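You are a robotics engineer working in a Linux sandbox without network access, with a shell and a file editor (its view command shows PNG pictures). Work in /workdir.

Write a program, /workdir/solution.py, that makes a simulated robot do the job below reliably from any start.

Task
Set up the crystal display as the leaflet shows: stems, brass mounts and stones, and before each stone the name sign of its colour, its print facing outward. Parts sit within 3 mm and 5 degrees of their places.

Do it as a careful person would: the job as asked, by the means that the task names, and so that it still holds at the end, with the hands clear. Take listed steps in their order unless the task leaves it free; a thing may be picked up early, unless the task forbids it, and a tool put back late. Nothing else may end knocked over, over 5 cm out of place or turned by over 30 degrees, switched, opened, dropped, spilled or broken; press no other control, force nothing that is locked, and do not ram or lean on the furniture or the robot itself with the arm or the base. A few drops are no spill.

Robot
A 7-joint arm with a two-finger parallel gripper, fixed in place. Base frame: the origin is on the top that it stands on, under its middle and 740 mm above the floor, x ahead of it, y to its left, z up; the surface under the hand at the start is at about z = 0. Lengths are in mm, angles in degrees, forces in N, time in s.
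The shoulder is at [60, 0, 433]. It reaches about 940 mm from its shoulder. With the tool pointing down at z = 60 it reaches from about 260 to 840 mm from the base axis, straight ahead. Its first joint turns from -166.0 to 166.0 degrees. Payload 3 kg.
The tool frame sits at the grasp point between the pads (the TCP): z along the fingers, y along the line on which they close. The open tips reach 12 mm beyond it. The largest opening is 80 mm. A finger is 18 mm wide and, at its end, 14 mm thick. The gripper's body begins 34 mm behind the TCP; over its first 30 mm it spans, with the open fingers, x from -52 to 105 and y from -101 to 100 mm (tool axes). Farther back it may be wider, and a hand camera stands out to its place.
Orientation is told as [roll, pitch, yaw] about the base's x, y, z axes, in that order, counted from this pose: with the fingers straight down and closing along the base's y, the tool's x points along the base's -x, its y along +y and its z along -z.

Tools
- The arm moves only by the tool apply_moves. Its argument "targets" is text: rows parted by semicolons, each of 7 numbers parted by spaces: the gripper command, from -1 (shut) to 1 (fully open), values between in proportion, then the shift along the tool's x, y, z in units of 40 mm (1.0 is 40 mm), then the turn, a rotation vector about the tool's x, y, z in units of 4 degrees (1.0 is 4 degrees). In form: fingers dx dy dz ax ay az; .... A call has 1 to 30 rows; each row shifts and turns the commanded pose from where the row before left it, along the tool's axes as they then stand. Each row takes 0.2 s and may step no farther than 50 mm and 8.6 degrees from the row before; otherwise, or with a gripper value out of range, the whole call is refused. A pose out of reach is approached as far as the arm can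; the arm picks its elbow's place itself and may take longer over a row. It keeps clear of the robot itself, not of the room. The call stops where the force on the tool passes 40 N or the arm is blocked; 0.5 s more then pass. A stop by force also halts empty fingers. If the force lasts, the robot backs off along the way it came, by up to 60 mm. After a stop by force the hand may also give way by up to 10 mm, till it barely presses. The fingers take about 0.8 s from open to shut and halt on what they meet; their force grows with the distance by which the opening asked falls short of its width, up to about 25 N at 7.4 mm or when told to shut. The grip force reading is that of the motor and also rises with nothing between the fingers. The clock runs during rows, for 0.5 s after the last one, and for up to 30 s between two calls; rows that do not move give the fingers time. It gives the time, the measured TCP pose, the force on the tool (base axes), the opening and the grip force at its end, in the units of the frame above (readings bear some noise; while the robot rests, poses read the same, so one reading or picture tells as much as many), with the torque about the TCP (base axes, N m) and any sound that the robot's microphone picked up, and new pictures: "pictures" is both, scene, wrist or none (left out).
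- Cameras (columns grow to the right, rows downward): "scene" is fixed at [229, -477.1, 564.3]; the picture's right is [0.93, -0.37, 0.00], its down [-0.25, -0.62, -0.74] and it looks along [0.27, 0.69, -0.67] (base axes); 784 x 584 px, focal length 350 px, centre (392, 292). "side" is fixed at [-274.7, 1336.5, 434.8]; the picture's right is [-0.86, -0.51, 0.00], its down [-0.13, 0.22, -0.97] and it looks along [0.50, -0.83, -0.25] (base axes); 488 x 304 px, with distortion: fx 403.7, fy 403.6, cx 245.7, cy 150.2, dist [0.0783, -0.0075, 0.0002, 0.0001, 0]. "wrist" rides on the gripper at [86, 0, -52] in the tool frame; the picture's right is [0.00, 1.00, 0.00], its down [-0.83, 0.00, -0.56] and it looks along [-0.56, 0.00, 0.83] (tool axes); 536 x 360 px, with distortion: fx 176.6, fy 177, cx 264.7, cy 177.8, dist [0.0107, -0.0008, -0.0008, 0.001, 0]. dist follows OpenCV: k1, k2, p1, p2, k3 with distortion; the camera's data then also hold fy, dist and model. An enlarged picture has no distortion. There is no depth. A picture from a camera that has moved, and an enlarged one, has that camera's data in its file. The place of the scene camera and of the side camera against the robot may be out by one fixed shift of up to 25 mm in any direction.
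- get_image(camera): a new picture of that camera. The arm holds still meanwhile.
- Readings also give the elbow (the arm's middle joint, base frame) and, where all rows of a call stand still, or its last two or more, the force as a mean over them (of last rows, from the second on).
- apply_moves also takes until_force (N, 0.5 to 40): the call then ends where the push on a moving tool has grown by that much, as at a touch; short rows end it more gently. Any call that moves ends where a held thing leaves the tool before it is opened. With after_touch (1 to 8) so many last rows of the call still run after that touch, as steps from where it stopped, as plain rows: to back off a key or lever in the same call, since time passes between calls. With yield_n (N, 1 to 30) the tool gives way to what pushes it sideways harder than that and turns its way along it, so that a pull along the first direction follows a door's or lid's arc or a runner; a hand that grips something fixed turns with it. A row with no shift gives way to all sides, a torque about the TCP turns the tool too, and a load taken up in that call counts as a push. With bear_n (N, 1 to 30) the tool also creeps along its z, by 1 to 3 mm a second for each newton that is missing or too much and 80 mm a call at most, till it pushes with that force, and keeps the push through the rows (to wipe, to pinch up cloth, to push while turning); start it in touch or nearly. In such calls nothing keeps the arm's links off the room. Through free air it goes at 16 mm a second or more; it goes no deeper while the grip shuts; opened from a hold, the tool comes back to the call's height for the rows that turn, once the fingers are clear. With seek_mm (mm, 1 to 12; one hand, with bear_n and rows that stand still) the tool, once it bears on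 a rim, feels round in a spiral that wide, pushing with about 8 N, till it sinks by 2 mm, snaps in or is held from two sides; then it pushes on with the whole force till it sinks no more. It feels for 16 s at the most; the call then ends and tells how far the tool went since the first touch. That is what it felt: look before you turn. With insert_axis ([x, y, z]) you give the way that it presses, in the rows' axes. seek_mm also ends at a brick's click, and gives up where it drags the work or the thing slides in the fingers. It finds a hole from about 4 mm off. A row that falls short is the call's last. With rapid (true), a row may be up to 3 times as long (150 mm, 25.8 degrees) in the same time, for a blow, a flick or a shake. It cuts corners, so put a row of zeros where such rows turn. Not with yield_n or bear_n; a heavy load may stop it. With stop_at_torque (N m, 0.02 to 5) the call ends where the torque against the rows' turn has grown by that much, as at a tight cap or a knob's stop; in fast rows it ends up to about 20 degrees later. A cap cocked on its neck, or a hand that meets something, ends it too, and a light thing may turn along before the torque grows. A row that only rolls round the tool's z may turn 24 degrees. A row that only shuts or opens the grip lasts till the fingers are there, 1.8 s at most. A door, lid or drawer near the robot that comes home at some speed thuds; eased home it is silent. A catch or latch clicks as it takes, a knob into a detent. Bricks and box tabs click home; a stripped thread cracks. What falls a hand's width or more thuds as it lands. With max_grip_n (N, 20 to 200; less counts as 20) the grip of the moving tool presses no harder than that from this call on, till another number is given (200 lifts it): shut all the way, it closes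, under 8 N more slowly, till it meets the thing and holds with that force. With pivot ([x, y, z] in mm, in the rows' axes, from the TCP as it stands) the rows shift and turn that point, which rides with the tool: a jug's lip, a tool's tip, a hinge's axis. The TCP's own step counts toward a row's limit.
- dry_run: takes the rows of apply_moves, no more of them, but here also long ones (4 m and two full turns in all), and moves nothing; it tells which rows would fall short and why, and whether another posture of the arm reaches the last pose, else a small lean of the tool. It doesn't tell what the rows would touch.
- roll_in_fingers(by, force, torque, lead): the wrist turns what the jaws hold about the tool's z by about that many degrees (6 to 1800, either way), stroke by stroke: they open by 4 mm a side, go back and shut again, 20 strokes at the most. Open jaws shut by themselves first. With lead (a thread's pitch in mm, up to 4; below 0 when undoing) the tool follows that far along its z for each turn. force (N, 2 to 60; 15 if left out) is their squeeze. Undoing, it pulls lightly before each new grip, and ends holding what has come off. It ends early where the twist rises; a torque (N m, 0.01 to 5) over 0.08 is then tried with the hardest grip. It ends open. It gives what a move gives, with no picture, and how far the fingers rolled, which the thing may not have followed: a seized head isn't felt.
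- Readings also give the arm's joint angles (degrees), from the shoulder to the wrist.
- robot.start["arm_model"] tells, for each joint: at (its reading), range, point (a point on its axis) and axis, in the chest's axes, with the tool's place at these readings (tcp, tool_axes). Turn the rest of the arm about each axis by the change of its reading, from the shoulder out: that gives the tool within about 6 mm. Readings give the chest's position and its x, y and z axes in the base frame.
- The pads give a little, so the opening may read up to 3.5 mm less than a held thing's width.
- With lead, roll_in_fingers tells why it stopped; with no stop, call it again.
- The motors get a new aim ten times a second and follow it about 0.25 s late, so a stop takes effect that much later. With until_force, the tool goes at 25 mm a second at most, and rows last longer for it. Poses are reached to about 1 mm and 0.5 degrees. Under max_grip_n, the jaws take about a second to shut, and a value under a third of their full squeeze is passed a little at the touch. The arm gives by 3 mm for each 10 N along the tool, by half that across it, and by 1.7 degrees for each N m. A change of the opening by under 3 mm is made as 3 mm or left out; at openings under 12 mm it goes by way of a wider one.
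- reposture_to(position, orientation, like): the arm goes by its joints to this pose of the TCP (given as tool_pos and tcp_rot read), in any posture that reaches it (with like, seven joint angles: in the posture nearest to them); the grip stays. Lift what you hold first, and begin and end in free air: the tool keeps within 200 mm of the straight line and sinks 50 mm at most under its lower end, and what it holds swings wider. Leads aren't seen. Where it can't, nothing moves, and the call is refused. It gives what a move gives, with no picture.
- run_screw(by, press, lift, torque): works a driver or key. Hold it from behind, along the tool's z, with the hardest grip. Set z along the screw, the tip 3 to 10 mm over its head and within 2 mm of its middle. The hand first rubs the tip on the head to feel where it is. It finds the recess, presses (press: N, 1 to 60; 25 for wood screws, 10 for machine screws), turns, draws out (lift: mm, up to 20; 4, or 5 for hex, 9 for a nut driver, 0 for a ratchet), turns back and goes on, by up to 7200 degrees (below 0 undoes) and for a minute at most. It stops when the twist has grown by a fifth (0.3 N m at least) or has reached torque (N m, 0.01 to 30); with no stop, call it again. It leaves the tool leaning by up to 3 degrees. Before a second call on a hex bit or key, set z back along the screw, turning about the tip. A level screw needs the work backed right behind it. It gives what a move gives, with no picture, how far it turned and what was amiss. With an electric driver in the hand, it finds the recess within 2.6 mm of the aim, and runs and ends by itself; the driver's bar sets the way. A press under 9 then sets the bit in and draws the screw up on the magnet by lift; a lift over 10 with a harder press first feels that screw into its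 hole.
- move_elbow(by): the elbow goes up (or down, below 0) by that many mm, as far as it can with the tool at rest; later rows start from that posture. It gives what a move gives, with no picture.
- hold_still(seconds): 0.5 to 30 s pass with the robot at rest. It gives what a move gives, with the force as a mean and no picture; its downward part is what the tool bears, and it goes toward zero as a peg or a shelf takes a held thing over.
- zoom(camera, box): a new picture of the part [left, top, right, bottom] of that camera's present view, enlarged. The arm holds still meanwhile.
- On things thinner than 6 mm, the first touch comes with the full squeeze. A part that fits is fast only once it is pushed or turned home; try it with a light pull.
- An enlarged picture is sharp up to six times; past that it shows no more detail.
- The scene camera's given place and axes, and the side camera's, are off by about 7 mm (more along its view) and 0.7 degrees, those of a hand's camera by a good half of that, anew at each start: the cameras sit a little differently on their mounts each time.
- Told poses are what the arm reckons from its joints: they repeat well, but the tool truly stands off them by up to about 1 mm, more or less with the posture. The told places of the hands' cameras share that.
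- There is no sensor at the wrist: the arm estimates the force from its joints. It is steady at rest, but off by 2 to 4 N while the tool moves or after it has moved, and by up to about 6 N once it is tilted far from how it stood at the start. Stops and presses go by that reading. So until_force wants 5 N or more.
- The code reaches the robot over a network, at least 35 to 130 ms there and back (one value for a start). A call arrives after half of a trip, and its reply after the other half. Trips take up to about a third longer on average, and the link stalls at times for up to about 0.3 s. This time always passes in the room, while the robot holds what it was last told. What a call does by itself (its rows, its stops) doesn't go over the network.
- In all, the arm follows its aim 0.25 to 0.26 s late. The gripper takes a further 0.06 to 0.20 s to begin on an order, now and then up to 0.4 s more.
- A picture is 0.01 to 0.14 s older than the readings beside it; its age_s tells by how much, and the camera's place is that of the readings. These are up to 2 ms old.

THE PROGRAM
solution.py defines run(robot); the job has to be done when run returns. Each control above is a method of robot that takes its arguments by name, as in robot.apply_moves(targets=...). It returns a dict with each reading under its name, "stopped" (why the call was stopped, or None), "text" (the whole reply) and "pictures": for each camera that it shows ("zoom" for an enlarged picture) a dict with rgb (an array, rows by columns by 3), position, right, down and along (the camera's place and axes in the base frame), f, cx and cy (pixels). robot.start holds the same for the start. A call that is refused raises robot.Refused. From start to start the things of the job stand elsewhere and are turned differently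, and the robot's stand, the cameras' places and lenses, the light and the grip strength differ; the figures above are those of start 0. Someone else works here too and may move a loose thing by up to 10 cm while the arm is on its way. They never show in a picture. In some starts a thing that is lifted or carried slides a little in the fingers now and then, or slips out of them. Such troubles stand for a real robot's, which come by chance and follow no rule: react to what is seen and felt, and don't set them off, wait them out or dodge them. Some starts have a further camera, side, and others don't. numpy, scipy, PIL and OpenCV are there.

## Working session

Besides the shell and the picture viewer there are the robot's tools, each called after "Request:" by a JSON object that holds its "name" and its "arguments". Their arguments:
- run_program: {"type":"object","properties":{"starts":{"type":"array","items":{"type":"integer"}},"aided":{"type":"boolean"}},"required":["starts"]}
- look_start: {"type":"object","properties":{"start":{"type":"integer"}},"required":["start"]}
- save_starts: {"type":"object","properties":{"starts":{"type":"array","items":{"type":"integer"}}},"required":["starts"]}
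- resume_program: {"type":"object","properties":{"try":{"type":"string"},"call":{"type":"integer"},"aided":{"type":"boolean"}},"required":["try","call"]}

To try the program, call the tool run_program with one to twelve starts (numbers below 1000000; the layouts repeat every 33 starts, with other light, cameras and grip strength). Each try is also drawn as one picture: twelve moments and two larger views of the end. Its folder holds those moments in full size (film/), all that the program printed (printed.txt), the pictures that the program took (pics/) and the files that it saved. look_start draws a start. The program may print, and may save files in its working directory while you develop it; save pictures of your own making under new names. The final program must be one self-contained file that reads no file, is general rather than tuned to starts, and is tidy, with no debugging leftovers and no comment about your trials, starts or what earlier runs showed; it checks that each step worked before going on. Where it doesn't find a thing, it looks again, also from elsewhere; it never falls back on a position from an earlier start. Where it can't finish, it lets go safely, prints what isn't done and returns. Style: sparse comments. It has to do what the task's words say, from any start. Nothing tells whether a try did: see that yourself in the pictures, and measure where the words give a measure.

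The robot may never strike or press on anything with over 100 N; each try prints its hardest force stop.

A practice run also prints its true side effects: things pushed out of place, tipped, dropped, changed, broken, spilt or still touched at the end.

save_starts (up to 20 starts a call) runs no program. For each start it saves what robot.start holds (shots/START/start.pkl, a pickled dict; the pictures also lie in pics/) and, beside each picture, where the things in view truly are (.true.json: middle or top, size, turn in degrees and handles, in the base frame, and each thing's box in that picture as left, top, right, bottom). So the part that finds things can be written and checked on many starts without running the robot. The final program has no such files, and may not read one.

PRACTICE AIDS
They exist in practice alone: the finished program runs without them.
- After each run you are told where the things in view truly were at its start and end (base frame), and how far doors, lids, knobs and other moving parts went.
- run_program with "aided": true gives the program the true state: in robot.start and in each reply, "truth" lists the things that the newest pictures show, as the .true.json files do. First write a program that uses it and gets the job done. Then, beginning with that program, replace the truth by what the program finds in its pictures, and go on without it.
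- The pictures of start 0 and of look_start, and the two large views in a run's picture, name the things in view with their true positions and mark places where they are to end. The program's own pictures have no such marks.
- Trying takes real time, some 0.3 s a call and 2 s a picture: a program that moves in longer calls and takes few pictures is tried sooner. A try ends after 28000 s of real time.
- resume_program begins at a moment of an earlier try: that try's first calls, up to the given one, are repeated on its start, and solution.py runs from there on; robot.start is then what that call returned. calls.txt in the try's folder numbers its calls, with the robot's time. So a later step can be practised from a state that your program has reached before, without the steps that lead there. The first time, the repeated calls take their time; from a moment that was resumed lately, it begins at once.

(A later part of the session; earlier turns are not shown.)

```bash
cd /workdir && cat dev/ed.py mk.sh dev/e42.py && cat src/47_scene.py
```

```text
def sub(p,*pairs):
    p='/workdir/'+(p if '/' in p else 'src/'+p+('' if p.endswith('.py') else '.py'));s=open(p).read()
    for a,b in zip(pairs[::2],pairs[1::2]):
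        assert s.count(a)==1,(s.count(a),a)
        s=s.replace(a,b)
    open(p,'w').write(s)
def between(p,a,b,new):
    p='/workdir/'+(p if '/' in p else 'src/'+p+('' if p.endswith('.py') else '.py'));s=open(p).read();i=s.index(a);j=s.index(b,i) if b else len(s)
    open(p,'w').write(s[:i]+new+s[j:])
#!/bin/sh
cd /workdir; cat src/*.py dev/log.py dev/truthlog.py dev/log2.py $1 > solution.py; python -m pyflakes solution.py 2>/dev/null | grep -v -E 'redefinition|multiple imports'; python -c "import ast;ast.parse(open('solution.py').read())"

def build(self):
    self.places = places_of(self.take_stock())
    signs = self.places[:5]
    self.make_room()
    signs.sort(key=self.urgency)
    self.complete(signs)
    if self.scene.base.origin: self.attempt(self.restore_base)
    self.attempt(self.inspect)
    self.places = signs
Builder.build=build


# ---------------------------------------------------------------- what stands where

class Thing:
    """A shape at a pose, which is counted from its holder if it sits in one."""

    def __init__(self, shape, T, kind=None, colour=None, holder=None):
        self.shape, self.kind, self.colour = shape, kind, colour
        self.holder, self.local, self.seat = holder, T, T if holder else None
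        self.origin, self.trials, self.unread = [], 0, False

    @property
    def root(self):
        return self.holder.root if self.holder else self

    @property
    def home(self):
        """The pose if it and all under it sit true in their seats."""
        return self.holder.home @ self.seat if self.holder else self.local

    @property
    def sway(self):
        """How far the top of a seated part is to the side of where it should be."""
        return apply(self.T - self.home, self.shape.height * Z) * [1, 1, 0]

    @property
    def fallen(self):
        return lean_of(self.T) > 30 or (not self.holder and (self.T[2, 3] > 5 or self.kind.name in ('sign', 'stem')))

    def rests_on(self, other):
        return self is other or bool(self.holder and self.holder.rests_on(other))

    @property
    def T(self):
        return self.holder.T @ self.local if self.holder else self.local

    @T.setter
    def T(self, T):
        self.local = inv(self.holder.T) @ T if self.holder else T

    @property
    def blocks(self):
        return [b.moved(self.T) for b in self.shape.blocks]

    @property
    def points(self):
        return apply(self.T, self.shape.points)

    @property
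    def middle(self):
        return apply(self.T, self.shape.middle)

    def __str__(self):
        size = '%d mm ' % self.shape.height if self.kind.name == 'stem' else ''
        return size + (self.colour + ' ' if self.colour else '') + self.kind.name


def hue_and_chroma(rgb, grey):
    level = np.float32((rgb + 6) / (grey + 6))
    hue = cv2.cvtColor(level.reshape(-1, 1, 3), cv2.COLOR_RGB2HSV)[:, 0, 0].reshape(level.shape[:-1])
    return hue, np.ptp(np.log(level), axis=-1)


def hue_misses(hue):
    return abs(wrap(np.asarray(hue)[..., None] - np.array(list(HUES.values()))))


def silhouette(shape, T, view, corner=(0, 0), size=None):
    mask = np.zeros((view.size if size is None else size)[::-1], np.uint8)
    for body in shape.bodies:
        uv = np.int32(8 * (view.project(apply(T, body)) - corner))
        cv2.fillConvexPoly(mask, cv2.convexHull(uv), 1, shift=3)
    return mask > 0


def ways_in(axes, T, picks):
    """Twists of a thing at T that shift it along, or turn it about, the axes of another frame."""
    rel = inv(axes) @ T
    R, p = rel[:3, :3], rel[:3, 3]
    ways = np.block([[R, np.zeros((3, 3))], [np.radians(np.cross(np.eye(3), p)) @ R, R]])
    return ways[picks]


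def level_ways(shape, T):
    return ways_in(pose(apply(T, shape.middle)), T, [0, 1, 5])


def may_be(kind, colour, seen):
    """Whether a part can show that colour; brass counts as yellow."""
    return seen == colour or (seen == 'yellow' and kind.name != 'stone')


class Blob(NamedTuple):
    view: View
    mask: np.ndarray
    filled: np.ndarray
    free: np.ndarray
    colour: str
    uv: np.ndarray
    spot: np.ndarray
    grain: float

    def overlap(self, shape, T):
        reach = int(95 / self.grain)
        low = np.maximum(self.uv.astype(int) - reach, 0)
        high = np.minimum(self.uv.astype(int) + reach, self.view.size)
        cut = np.s_[low[1]:high[1], low[0]:high[0]]
        drawn = silhouette(shape, T, self.view, low, high - low) & self.free[cut]
        hits = (drawn & self.mask[cut]).sum() * 0.4 + (drawn & self.filled[cut]).sum() * 0.6
        return hits / max((drawn | self.mask[cut]).sum(), 1)


class Backdrop:
    """What a view should show of the mat and the wooden blocks, and where it shows something else."""

    def __init__(self, scene, view):
        self.view = view
        u, v = np.meshgrid(*[np.arange(0, n, 2) + 0.5 for n in view.size])
        ground = view.on_level(np.c_[u.ravel(), v.ravel()], 0)
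        face, depth = np.where(scene.on_mat(ground, 3), 0, -1), np.ones(len(ground))
        wooden, clear = scene.things[1:], np.ones(len(ground), bool)
        for k, block in enumerate(scene.tops()):
            at = block.entry(view.eye, ground)
            hit = at < depth
            pts = apply(inv(block.T), view.eye + at[hit, None] * (ground[hit] - view.eye))
            face[hit], depth[hit] = 1 + 3 * k + (abs(pts) - block.half).argmax(1), at[hit]
            clear &= ~block.grown(3.5).hides(view.eye, ground)
        holes = [box(loop.min(0) - 2, loop.max(0) + 2).moved(t.T) for t in wooden for loop in t.shape.loops]
        others = scene.blocks(*wooden) + [b.moved(view.tool) for b in hand_blocks(view.opening)]
        for block in holes + [b.grown(3.5) for b in others]:
            i = np.nonzero(face >= 0)[0]
            face[i[block.entry(view.eye, ground[i]) < depth[i]]] = -1
        self.face, self.depth, clear = (
            a.reshape(u.shape).repeat(2, 0).repeat(2, 1)[:view.size[1], :view.size[0]]
            for a in (face, np.float32(depth * np.linalg.norm(ground - view.eye, axis=1)), clear))
        self.bare = clear & (self.face == 0)
        self.grey = mat_colour(view.smooth[self.bare]) if self.bare.sum() > 400 else scene.mat
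        self.grain = np.median(self.depth) / view.focal[0]
        self.odd = self.oddness(scene.mat)
        self.patches = cv2.connectedComponents(np.uint8(ndimage.binary_opening(self.odd, np.ones((3, 3)))))[1]
        proof = np.where(self.odd, 1, np.where(self.face == 0, -1, -0.4)) * (self.face >= 0)
        self.proof = cv2.GaussianBlur(np.float32(proof), (0, 0), max(1.0, 1.5 / self.grain))

    def oddness(self, mat):
        rgb, odd = self.view.smooth, self.face >= 0
        slack = np.ones((2 * int(2.5 / self.grain + 1.5) + 1,) * 2, np.uint8)
        for k in np.unique(self.face[odd]):
            near = cv2.dilate(np.uint8(self.face == k), slack) > 0
            for usual in [np.median(rgb[self.face == k], 0)] if k else [self.grey, mat]:
                d = np.log((rgb[near] + 6) / (usual + 6))
                if k:
                    warm, green = d[:, 0] - d[:, 2], d[:, 1] - (d[:, 0] + d[:, 2]) / 2
                    odd[near] &= (warm > 0.3) | (warm < -0.6) | (abs(green) > 0.12) | (d.min(1) > 0.3)
                else:
                    odd[near] &= (np.ptp(d, axis=1) > 0.33 - 0.3 * np.minimum(d.max(1), 0)) | (d.min(1) > 0.83)
        return odd

    def backs(self, pts):
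        """From -1 to 1, how far the view bears out that something is at each point."""
        uv = self.view.project(pts)
        open_to_view = np.linalg.norm(pts - self.view.eye, axis=-1) < self.view.sample(uv, self.depth) + 3
        return self.view.sample(uv, self.proof) * (open_to_view & self.view.inside(uv))

    def overlap(self, shape, T):
        drawn = silhouette(shape, T, self.view) & (self.face >= 0)
        patch = np.isin(self.patches, np.unique(self.patches[drawn])) & (self.patches > 0)
        return (drawn & patch).sum(), (drawn | patch).sum()

    def blobs(self, on_wood=False):
        """Patches of one colour that no known thing accounts for, the largest first."""
        view, names = self.view, list(HUES)
        free = self.face >= 0 if on_wood else self.bare
        hue, chroma = hue_and_chroma(view.smooth, self.grey)
        which = np.where(chroma > 0.2, hue_misses(hue).argmin(-1), names.index('yellow'))
        filled = ndimage.binary_fill_holes(free & self.odd)
        found = []
        for k, colour in enumerate(names):
            mask = ndimage.binary_opening(filled & (which == k), np.ones((2, 2)))
            count, labels, stats, middles = cv2.connectedComponentsWithStats(np.uint8(ndimage.binary_fill_holes(mask)))
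            for i in np.nonzero(stats[1:, cv2.CC_STAT_AREA] > 12)[0] + 1:
                ray = view.rays(middles[i])[0]
                far = np.median(self.depth[labels == i]) - 12 / max(-ray[2], 0.3)
                grain = far / view.focal[0]
                if stats[i, cv2.CC_STAT_AREA] * grain ** 2 > (130 if on_wood else 260):
                    found.append(Blob(view, labels == i, filled, free, colour, middles[i], view.eye + far * ray, grain))
        return sorted(found, key=lambda b: -b.mask.sum() * b.grain ** 2)


def laid_down(shape, R):
    """Turns that are each carried on by the least amount that brings a face of the shape to the bottom."""
    faces = shape.faces @ R.as_matrix().transpose(0, 2, 1)
    lowest = faces[np.arange(len(faces)), faces[:, :, 2].argmin(1)]
    return Rotation.from_rotvec(unit(np.cross(lowest, -Z)) * np.arccos(np.clip(-lowest[:, 2:], -1, 1))) * R


def trace(scene, shape, spot, backdrops, resting, count=240):
    """Unlike poses, the best first, at which a shape near a spot covers what the backdrops don't account for.

    If it is resting, it lies on one of its faces on the top under it."""
    rng, skin = np.random.default_rng(0), shape.skin(56) - shape.middle
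    probes = np.concatenate([skin * (1 + by / np.maximum(abs(skin), 3)) for by in (-2, 3)])
    weights = np.repeat([1, -0.5], len(skin)) / len(skin)
    blocks = [b for b in scene.blocks() + scene.room if b.distance(spot) < shape.radius + 40]

    def worth(R, p):
        axes = R.as_matrix().transpose(0, 2, 1)
        if resting:
            p[:, 2] = scene.top_under(p) - (skin @ axes)[:, :, 2].min(1)
        gap = np.min([b.distance(skin[:24] @ axes + p[:, None]).min(1) for b in blocks], 0)
        proof = np.mean([b.backs(probes @ axes + p[:, None]) @ weights for b in backdrops], 0)
        return proof - 0.02 * np.minimum(abs(gap), 8)

    R = laid_down(shape, Rotation.random(count, rng))
    p = spot + rng.normal(0, 0.4 * shape.radius, (count, 3)) * [1, 1, 0.3]
    best = worth(R, p)
    for k, size in enumerate(np.geomspace(1.5, 0.1, 80 if resting else 160)):
        steps = rng.normal(0, size, (count, 6)) * ([1, 1, 0, 0, 0, 1] if resting else rng.integers(0, 2, (count, 6)))
        other, elsewhere = Rotation.from_rotvec(steps[:, 3:] * 11 / shape.radius) * R, p + 7 * steps[:, :3]
        new = worth(other, elsewhere)
        R[new > best], p[new > best], best = other[new > best], elsewhere[new > best], np.maximum(new, best)
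        if k % 20 == 19:
            order = np.argsort(-best)[np.arange(count) % (count * 3 // 4)]
            R, p, best = R[order], p[order], best[order]
    poses = []
    for i in np.argsort(-best):
        T = pose(p[i], R[i].as_matrix()) @ pose(-shape.middle)
        pts = apply(T, skin + shape.middle)
        if all(angle(T[:3, 2], U[:3, 2]) > 20 or tree.query(pts)[0].max() > 9 for U, tree in poses):
            poses.append((T, KDTree(pts)))
        if len(poses) == 12:
            break
    return sorted((T for T, _ in poses), key=lambda T: -overlap_of(shape, T, backdrops))[:3]


def overlap_of(shape, T, backdrops):
    both, either = np.sum([b.overlap(shape, T) for b in backdrops], 0)
    return both / max(either, 1)


class Scene:
    """The table with its fixed things and the parts found so far."""

    def __init__(self, views):
        table, self.mat = find_table(views)
        self.table = table.T
        self.things, self.parts = [Thing(LEAFLET, find_leaflet(views, self.table, self.mat).T)], []
        for shape in (BASE, STEM_RACK, SIGN_RACK):
            self.things.append(Thing(shape, find_block(shape, views, self.table, self.mat, self.blocks()).T))
        self.leaflet, self.base, self.stem_rack, self.sign_rack = self.things
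        self.room = [under(0), box((MAT_HALF[0] + 12, -2000, 0), (2000, 2000, 2000)).moved(self.table)]

    @property
    def low(self):
        """The hand travels over this, as a part whose place is not known may even stand on a rack."""
        return under(max([68] + [kind.shape.height + STEM_RACK.height for kind, _ in self.missing()]))

    def missing(self):
        """The parts whose place is not known, as kind and colour."""
        wanted = list(INVENTORY)
        for part in self.parts:
            if (part.kind, part.colour) in wanted:
                wanted.remove((part.kind, part.colour))
        return wanted

    def tops(self):
        return [t.blocks[0] for t in self.things[1:]] + [LEAFLET_FOOT.moved(self.leaflet.T)]

    def top_under(self, pts):
        return np.max([(b.T[2, 3] + b.half[2]) * (b.distance(pts * [1, 1, 0] + b.T[2, 3] * Z) < 0)
                       for b in self.tops()], 0)

    def blocks(self, *without):
        return STAND + [b for t in self.things + self.parts if t not in without for b in t.blocks]

    @contextlib.contextmanager
    def supposing(self, moves):
        """Puts things, for a while, at other poses or into other holders and seats."""
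        before = {thing: (thing.holder, thing.local) for thing in moves}
        for thing, where in moves.items():
            thing.holder, thing.local = where if isinstance(where, tuple) else (None, where)
        try:
            yield
        finally:
            for thing, where in before.items():
                thing.holder, thing.local = where

    def on_mat(self, pts, border=0.0):
        return (abs(apply(inv(self.table), pts)[..., :2]) < MAT_HALF - border).all(-1)

    def mat_in(self, view):
        pts = mat_grid(self.table, 0, 12.0, 10).reshape(-1, 3)
        pts = pts[view.sees(pts, self.blocks())]
        return mat_colour(view.colours(pts)) if len(pts) > 30 else self.mat

    def explain(self, blob, views):
        """The mount or stone, upright on the mat, that fits a blob best, with the score of that fit."""
        best = 0.0, None
        for kind, colour in LOOSE:
            if may_be(kind, colour, blob.colour):
                shape = kind.shape
                x, y, _ = blob.view.on_level(blob.uv, shape.middle[2])[0]
                T = max((upright(x, y, 0, yaw) for yaw in np.arange(0, 360 / len(kind.turns), 15)),
                        key=lambda T: blob.overlap(shape, T))
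                middle = apply(T, shape.middle)
                near = sorted(views, key=lambda v: np.linalg.norm(v.eye - middle) / v.focal[0])
                near = [v for v in near if v.sees(middle[None], self.blocks())[0]][:3] or [blob.view]
                found = fit(shape, T, near, level_ways(shape, T), (12, 12, 12), self.blocks())
                thing = Thing(shape, found.T, kind, colour)
                best = max(best, (found.score * blob.overlap(shape, found.T), thing), key=lambda b: b[0])
        return best

    def pose_of(self, kind, spot, backdrops):
        """How a part near a spot lies: the edges' score, the outline's overlap and the pose."""
        shape, views, blocks = kind.shape, [b.view for b in backdrops], self.blocks()

        def refined(T, spread):
            ways = ways_in(pose(apply(T, shape.middle), T[:3, :3]), T, range(6))
            found = fit(shape, T, views, ways, spread, blocks, lengthwise=True)
            return found.score * min(1, found.seen / 0.8), overlap_of(shape, found.T, backdrops), found.T

        def merit(guess):
            return guess[0] * (0.5 + guess[1])

        wide = (4, 4, 5, 10, 10, 10 if kind is SIGN else 180 / len(kind.turns))
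        guesses = [refined(T, wide) for flat in (True, False) for T in trace(self, shape, spot, backdrops, flat)]
        T = max(guesses, key=merit)[2]
        guesses += [refined(T @ shape.over(axis), wide) for axis in (X, Y, Z)]
        score, overlap, T = refined(max(guesses, key=merit)[2], (2, 2, 2, 4, 4, 4))
        return score, overlap, self.settled(kind, T)

    def settled(self, kind, T):
        """The pose laid flat on the top under it, if it nearly is so; a round part gets its y level."""
        shape, middle = kind.shape, apply(T, kind.shape.middle)
        R = laid_down(shape, Rotation.from_matrix(T[None, :3, :3])).as_matrix()[0]
        flat = pose(middle, R) @ pose(-shape.middle)
        flat = shifted(flat, (self.top_under(middle) - apply(flat, shape.points)[:, 2].min()) * Z)
        if np.linalg.norm(apply(flat - T, shape.points), axis=1).max() < 3:
            T = flat
        return T @ upright(0, 0, 0, np.degrees(np.arctan2(T[2, 1], T[2, 0])) * kind.round)
```

```bash
cd /workdir && cat src/55_grasp.py src/60_arm.py
```

```text
# ---------------------------------------------------------------- choosing grasps

HOVER = 22.0


def shortfall(gap, enough):
    return np.maximum(0, 1 - gap / enough) ** 2


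def within_reach(poses):
    wrist = poses[:, :3, 3] - 207 * poses[:, :3, 2]
    return np.linalg.norm(wrist - SHOULDER, axis=1) < 810


class Visit(NamedTuple):
    """How the tool takes or sets down a part; both ways lead from that spot out into free air."""
    cost: float
    turn: float
    at: np.ndarray
    empty: list
    loaded: list
    q_empty: np.ndarray
    q_loaded: np.ndarray


class Site:
    """A pose at which a part is taken or set down, among the things around it."""

    def __init__(self, scene, part, T, rise, margin, seat=None, avoid=()):
        self.kind, self.T, self.rise, self.margin, self.seat, self.avoid = part.kind, T, rise, margin, seat, avoid
        self.blocks, self.low = scene.blocks(part) + scene.room, [scene.low]
        self.own = [b.moved(T) for b in part.shape.blocks]
        self.turned = np.array([T @ upright(0, 0, 0, t) for t in part.kind.turns])

    def drop(self, grip):
        return 0.0 if self.seat is None else grip.drop

    def screen(self, grip, helds):
        """Tool poses for each hold and each turn of the part, and what they cost the hand alone."""
        poses = (self.turned @ np.linalg.inv(helds)[:, None]).reshape(-1, 4, 4)
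        poses[:, 2, 3] += self.drop(grip)
        tilt = np.degrees(np.arccos(np.clip(-poses[:, 2, 2], -1, 1)))
        costs = np.where((tilt < 72) & (abs(poses[:, 2, 1]) < 0.35) & within_reach(poses), (tilt / 42) ** 2, np.inf)
        costs += 6 * abs(poses[:, 2, 1])
        for T, price in self.avoid:
            costs[(abs(poses - T)[:, :3] < [0.2, 0.2, 0.2, 20]).all((1, 2))] += price
        for balls, blocks, least, price in (
                (finger_balls(grip.width + 2 * self.margin), self.blocks, 0.8, lambda gap: 2 * shortfall(gap, 5)),
                (HAND_BALLS, self.blocks, 2.5, lambda gap: 3 * shortfall(gap, 10) + shortfall(gap, 30)),
                (OPEN_HAND, GUARDED, 0.8, lambda gap: shortfall(gap, 8)),
                (HAND_BALLS, self.own * (self.seat is None), 1.5, lambda gap: 0)):
            i = np.isfinite(costs)
            gap = hand_gaps(poses[i], balls, blocks)
            costs[i] += np.where(gap > least, price(gap), np.inf)
        return poses.reshape(len(helds), -1, 4, 4), costs.reshape(len(helds), -1)

    def leg(self, start, way, balls, load, blocks):
        """The end of a straight way out into free air, its least clearance and its length."""
        steps = np.arange(0, 230, 10.0)
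        poses = np.array([shifted(start, way * s) for s in steps])
        gap, free = free_gaps(poses, balls, blocks), hand_gaps(poses, balls, self.low)
        if load is not None:
            gap = np.minimum(gap, hand_gaps(poses, load, self.blocks))
            free = np.minimum(free, hand_gaps(poses, load, self.low))
        passable = np.minimum.accumulate(gap) > 0.8
        k = np.argmax(np.minimum(np.minimum(gap, free), 22) * (steps > 10) - 0.03 * steps - 99 * ~passable)
        price = steps[k] / 300 + 2 * shortfall(min(gap[k], free[k]), 20) + 2 * shortfall(gap[:k + 1].min(), 6)
        return poses[k], price if passable[k] and gap[k] > 6 else np.inf

    def hidden(self, tool, held):
        """How much of the seat the camera can't see from a tool pose."""
        pts = self.seat + ring(12, 0, 8)
        eye = (tool @ CAMERA)[:3, 3]
        blocks = [b.moved(tool @ held) for b in self.kind.shape.blocks] + [b.grown(-1) for b in self.blocks]
        return np.any([b.hides(eye, pts) for b in blocks], 0).mean()

    def ways(self, at, held, grip):
        spread, shut = hand_balls(grip.width + 2 * self.margin), hand_balls(grip.width)
        pts = apply(held, self.kind.shape.points)
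        depth = -pts[abs(pts[:, 0]) < max(abs(pts[:, 0]).min() + 1, 30), 2].min()
        back = shifted(at, -max(depth + 20, 12) * at[:3, 2])
        risen = shifted(at, (self.rise - self.drop(grip)) * Z)
        if min(free_gaps(np.linspace(at, back, 6), spread, self.blocks).min(),
               free_gaps(np.linspace(at, risen, 6), shut, self.blocks).min()) < 0.8:
            return None
        cost, paths = 0.0, []
        for start, balls, load, blocks in ((back, spread, None, self.blocks + self.own),
                                           (risen, shut, balls_of(self.kind.shape, held), self.blocks)):
            options = []
            for way in (Z, -at[:3, 2], unit(Z - at[:3, 2]))[:1 + 2 * (at[2, 2] > -0.995)]:
                end, price = self.leg(start, way, balls, load, blocks)
                if load is not None and self.seat is not None:
                    price += 3 * min(self.hidden(T, held) for T in (start, end)) ** 2
                options.append((price, [start, end]))
            price, path = min(options, key=lambda o: o[0])
            cost, paths = cost + price, paths + [path]
        return (cost, paths) if cost < np.inf else None

    def visit(self, grip, held, start=None, limit=np.inf):
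        """The best way to hold the part here, with the part at the pose held in the tool."""
        (poses,), (costs,) = self.screen(grip, held[None])
        ranked = []
        for i in np.nonzero(costs < limit)[0]:
            found = best_postures([poses[i]], self.blocks, start)
            if found:
                ranked.append((costs[i] + found[0][0], i))
        best, tried = None, 0
        for floor, i in sorted(ranked):
            if floor > (best.cost if best else limit) or tried == 4:
                break
            ways = self.ways(poses[i], held, grip)
            if not ways:
                continue
            price, (empty, loaded) = ways
            chain = [poses[i]] + empty + empty[:1] + [poses[i]] + loaded
            for effort, trail in best_postures(chain, self.blocks, start):
                tried += 1
                if not best or costs[i] + price + effort < best.cost:
                    best = Visit(costs[i] + price + effort, self.kind.turns[i], poses[i], empty, loaded,
                                 trail[2], trail[-1])
        return best

    def hold(self, grip, tilt):
        """The part's pose in the tool, which keeps its fingertips off the top that the part lies on."""
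        held, lean = grip.held(tilt), lean_of(self.T)
        if lean < 30:
            return held
        slant = np.radians(np.sign(tilt) * (abs(tilt) - lean))
        up = np.array([np.sin(slant), 0, -np.cos(slant)])
        above = apply(self.T, grip.spot)[2] - apply(self.T, self.kind.shape.points)[:, 2].min()
        sunk = (apply(held, grip.spot) - [[9, 0, 12], [-9, 0, 12]]) @ up
        return shifted(held, -up * max(0.0, sunk.max() + 1.5 - above))


class Transfer(NamedTuple):
    cost: float
    grip: Grip
    held: np.ndarray
    take: Visit
    leave: Visit


def plan_transfer(source, target, start=None, patience=25):
    """The best grasp that serves at both sites; the awkward ones are tried only if the plain ones serve badly."""
    best, tilts = None, np.arange(-175, 180, 5)
    tilts = tilts[(abs(abs(tilts) - lean_of(source.T)) < 72) & (abs(abs(tilts) - lean_of(target.T)) < 72)]
    for plain in (True, False):
        options = []
        for grip in source.kind.grips:
            some = tilts[((tilts % 10 == 0) & (grip.cost < 2)) == plain]
            if len(some) and not (best and grip.cost > best.cost - 1.5):
                helds = np.array([source.hold(grip, tilt) for tilt in some])
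                first, second = (site.screen(grip, helds)[1].min(1) for site in (source, target))
                options += [(grip.cost + a + b, b, grip, held) for a, b, held in zip(first, second, helds)
                            if a + b < np.inf]
        for floor, rest, grip, held in sorted(options, key=lambda o: o[0])[:patience * (1 if plain else 3)]:
            limit = best.cost - grip.cost - 0.4 if best else np.inf
            if best and floor > best.cost - 1.2:
                break
            take = source.visit(grip, held, start, limit - rest - 0.4)
            leave = take and target.visit(grip, held, take.q_loaded, limit - take.cost)
            if leave and (not best or grip.cost + take.cost + leave.cost < best.cost):
                best = Transfer(grip.cost + take.cost + leave.cost, grip, held, take, leave)
        if best and best.cost < 5.5:
            break
    return best


def roominess(scene, part, pts):
    """How free and how easy to reach some spots on the mat are."""
    blocks = scene.blocks(part) + [b.grown(25) for b in scene.base.blocks]
    room = np.min([b.distance(pts * [1, 1, 0] + z * Z) for b in blocks for z in (15, 85)], 0)
    reach = abs(np.linalg.norm(pts[:, :2] - SHOULDER[:2], axis=1) - 470)
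    return np.where(scene.on_mat(pts, 70), np.minimum(room, 130), -90) - 0.5 * np.maximum(reach - 90, 0)


def pressed(part):
    """Signs and stems are drawn along under the fingertips; other parts are pushed from the side."""
    return part.kind.name in ('sign', 'stem')


def touches(scene, part, rng, count=12000):
    """Random tool poses with the shut fingers at a part, ways to go from there, and the spots that touch."""
    square = np.radians([yaw_of(t.T) for t in scene.things] + [np.degrees(np.arctan2(*part.T[1::-1, 2]))])
    headings = np.where(rng.random((2, count)) < 0.4, rng.uniform(0, 2 * np.pi, (2, count)),
                        rng.choice(square, (2, count)) + np.pi / 2 * rng.integers(0, 4, (2, count)))
    tilts = np.radians(rng.choice([0, 0, 0, 7, -7, 15, -15, 30, -30, 42, -42, 55, -55], count))
    poses, ways = np.tile(np.eye(4), (count, 1, 1)), about_z(headings[1])[:, :, 0]
    poses[:, :3, :3] = about_z(headings[0]) @ Rotation.from_rotvec(np.outer(tilts, Y)).as_matrix() @ DOWN
    tips = np.c_[np.where(tilts, -9 * np.sign(tilts), rng.uniform(-7, 7, count)), rng.uniform(-11, 11, count),
                 np.full(count, 12.0)]
    balls = balls_of(part.shape, part.T)
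    balls = rng.choice(balls[balls[:, 2] > balls[:, 2].max() - 1.5] if part.holder else balls, count)
    if pressed(part):
        poses[:, :3, 3] = balls[:, :3] + balls[:, 3:] * Z - np.einsum('nij,nj->ni', poses[:, :3, :3], tips)
        return poses, ways, tips
    poses[:, :3, 3] = balls[:, :3] - 22 * ways + rng.uniform(-10, 10, (count, 3))
    poses[:, 2, 3] = part.points[:, 2].min() + 1.5 + 12 * np.cos(tilts) + 9 * abs(np.sin(tilts))
    ahead = poses.copy()
    ahead[:, :3, 3] += 10 * ways
    before, after = (hand_gaps(p, finger_balls(0), part.blocks) for p in (poses, ahead))
    return [a[(before > 2) & (after < -2)] for a in (poses, ways, tips)]


def moved(T, shifts):
    return [shifted(T, s) for s in shifts]


def best_stroke(options, blocks, start):
    """Joints to begin at and the tool poses for the best of some strokes, each a merit, a first and a last pose."""
    balls, lifts = hand_balls(0), np.outer(np.arange(0, 81, 10.0), Z)
    for merit, first, last in sorted(options, key=lambda o: -o[0])[:150]:
        if merit > -np.inf and min(free_gaps(moved(T, lifts), balls, blocks).min() for T in (first, last)) > 1.2:
            stroke = [shifted(first, lifts[-1]), first, last, shifted(last, lifts[-1])]
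            for _, trail in best_postures(stroke[::-1], blocks, start):
                return trail[-1], stroke
    return None


def plan_push(scene, part, start, rng, far):
    """A stroke by which shut fingers move a loose part: far, or to more room."""
    blocks, balls, load = scene.blocks(part) + scene.room, hand_balls(0), balls_of(part.shape, part.T)
    steps = np.r_[0:20:4, 20:161:10].astype(float)
    poses, ways, tips = touches(scene, part, rng)
    clear, options = free_gaps(poses, balls, blocks), []
    for k in np.nonzero((clear > 1.2) & (hand_gaps(poses, HAND_BALLS, part.blocks) > 2))[0][:500]:
        T, shifts = poses[k], np.outer(steps, ways[k])
        axis = part.T[:3, 2]
        lag = (shifts - np.outer(shifts @ axis, axis)) / 2 * (part.kind.name == 'stem')
        free = ((free_gaps(moved(T, shifts), balls, blocks) > 1.2)
                & (hand_gaps(moved(pose(2 * Z), shifts - lag), load, blocks) > -1.5)
                & (abs(tips[k] - 12 * Z - lag @ T[:3, :3]) < [10.5, 14.5, 0.7]).all(1))
        room = roominess(scene, part, part.middle + shifts - lag)
        gain = room - room[0] + steps * far
        merits = np.where(np.minimum.accumulate(free) & (gain > 1.5), gain - 0.02 * steps, -np.inf)
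        aside = abs(np.cross(ways[k], part.middle - T[:3, 3])[2]) * (0.05 if pressed(part) else 1)
        options.append((merits.max() + min(clear[k], 3) - aside - angle(T[:3, 2], -Z) / 15,
                        T, shifted(T, shifts[merits.argmax()])))
    return best_stroke(options, blocks, start)


def plan_righting(scene, sign, gain, start, rng):
    """A stroke by which shut fingers draw the top of a leaning sign back over its foot."""
    blocks = scene.blocks(sign) + scene.room
    firsts, _, tips = touches(scene, sign, rng, 5000)
    lasts = pose(-gain * sign.sway) @ firsts
    clear = np.minimum(*[free_gaps(poses, hand_balls(0), blocks) for poses in (firsts, lasts)])
    merits = np.minimum(clear, 15) - 40 * firsts[:, 2, 2] - 0.5 * np.hypot(tips[:, 0], abs(tips[:, 1]) - 5)
    return best_stroke(zip(np.where(clear > 1.2, merits, -np.inf), firsts, lasts), blocks, start)


def plan_view(scene, pts, distance, start, balls, wish):
    """A posture from which the camera sees some points from about that far; wish prices the line of sight."""
    middle, blocks = pts.mean(0), scene.blocks() + scene.room
    options = []
    for yaw, tilt, scale in itertools.product(every(30), (-30, -10, 10, 30), (1, 1.35, 1.8)):
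        R = turn(Z, yaw) @ turn(Y, tilt) @ DOWN
        for slant in (38, 20):
            sight = R @ turn(Y, -slant) @ Z
            T = pose(middle - sight * distance * scale - R @ CAMERA[:3, 3], R)
            options.append((wish(sight) + 3 * (scale - 1) + 0.4 * (slant < 30), T))
    poses = np.array([T for _, T in options])
    fine = within_reach(poses) & (free_gaps(poses, balls, blocks + [scene.low]) > 22)
    best = np.inf, None
    for cost, T in sorted((o for o, ok in zip(options, fine) if ok), key=lambda o: o[0]):
        if cost > best[0] - 0.3:
            break
        eye = (T @ CAMERA)[:3, 3]
        cost += 8 * np.any([b.grown(-1).hides(eye, pts) for b in blocks], 0).mean()
        if cost < best[0] - 0.3:
            for effort, trail in best_postures([T], blocks, start):
                best = min(best, (cost + effort, trail[0]), key=lambda b: b[0])
    return best[1]


def along(way, within=15):
    return lambda sight: (angle(sight, way) / within) ** 2


def unlike(sights):
    return lambda sight: (angle(sight, -Z) / 50) ** 2 + 12 * sum(shortfall(angle(sight, s), 55) for s in sights)


def facing(*normals):
    return lambda sight: 25 * shortfall(max(-sight @ n for n in normals), 0.6) + (angle(sight, -Z) / 90) ** 2


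# ---------------------------------------------------------------- driving the arm

FINEST = 0.19


class Arm:
    """The robot's controls in terms of poses, with its latest readings."""

    def __init__(self, robot):
        self.robot = robot
        self.grip = 1.0
        self.error = np.eye(4)
        self.read(robot.start)

    def read(self, reply):
        self.reply = reply
        R = Rotation.from_euler('xyz', reply['tcp_rot'], degrees=True).as_matrix() @ DOWN
        self.T = pose(reply['tool_pos'], R)
        self.q = np.array(reply['joint angles'], float)
        self.opening = float(reply['gripper_width'])
        self.force = np.array(reply['ft_force'], float)
        self.stopped = reply['stopped']
        self.short = 'out of reach' in reply.get('text', '')

    def rows(self, start, goal, step, rest=0):
        shift, spin = goal[:3, 3] - start[:3, 3], rotvec(start[:3, :3].T @ goal[:3, :3])
        count = int(np.clip(np.ceil(max(np.linalg.norm(shift) / step, np.linalg.norm(spin) / 6)), 1, 30 - rest))
        rows = [np.r_[self.grip, (start[:3, :3] @ turn(spin, k / count)).T @ shift / count / 40, spin / count / 4]
                for k in range(count)]
        rows += [np.r_[self.grip, np.zeros(6)]] * rest
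        return ';'.join(' '.join('%.5f' % v for v in row) for row in rows)

    def miss(self, goal):
        return np.linalg.norm(goal[:3, 3] - self.T[:3, 3])

    def slide(self, goal, step=20.0, rest=0, **options):
        """Moves the tool in a straight line; tells whether it went unhindered."""
        self.read(self.robot.apply_moves(targets=self.rows(self.T, goal, step, rest), **options))
        return not self.stopped and self.miss(goal) < 3

    def settle(self, goal, within=0.35, tries=5):
        """Corrects the small sideways miss that a move leaves."""
        for _ in range(tries):
            miss = (goal - self.T)[:3, 3]
            if np.hypot(*miss[:2]) < within:
                return
            self.slide(pose(self.T[:3, 3] + miss * [0.7, 0.7, 0.5], goal[:3, :3]))

    def open_to(self, width):
        self.grip = float(np.clip(width / 40 - 1, -1, 1))
        self.slide(self.T, rest=2)

    def hop(self, q):
        T = tool_pose(q)
        angles = Rotation.from_matrix(T[:3, :3] @ DOWN.T).as_euler('xyz', degrees=True)
        try:
            self.read(self.robot.reposture_to(position=T[:3, 3].tolist(), orientation=angles.tolist(),
                                              like=q.tolist()))
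        except self.robot.Refused:
            for step in np.linspace(self.q, q, int(abs(q - self.q).max() / 8) + 2)[1:]:
                if not self.slide(tool_pose(step)):
                    return False
        return not self.stopped and self.miss(T) < 6

    def look(self, around=None, border=1.15):
        """A wrist picture, enlarged to the given points if there are any."""
        if around is None:
            picture = self.robot.get_image(camera='wrist')['pictures']['wrist']
        else:
            lens = self.robot.start['pictures']['wrist']
            size = np.array(lens['rgb'].shape[1::-1], float)
            c = apply(inv(self.T @ CAMERA @ self.error), around)
            uv = np.clip(c[:, :2] / np.maximum(c[:, 2:], 1) * lens['f'] + [lens['cx'], lens['cy']], 0, size)
            least = max(1 / 6, FINEST * lens['f'] / np.linalg.norm(c, axis=1).min())
            half = size / 2 * min(max((np.ptp(uv, axis=0) * border / size).max(), least), 0.99)
            middle = np.clip((uv.min(0) + uv.max(0)) / 2, half, size - half)
            frame_box = np.r_[middle - half, middle + half].round(1).tolist()
            picture = self.robot.zoom(camera='wrist', box=frame_box)['pictures']['zoom']
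        return View(picture, self.T, self.opening).mount(self.error)
```

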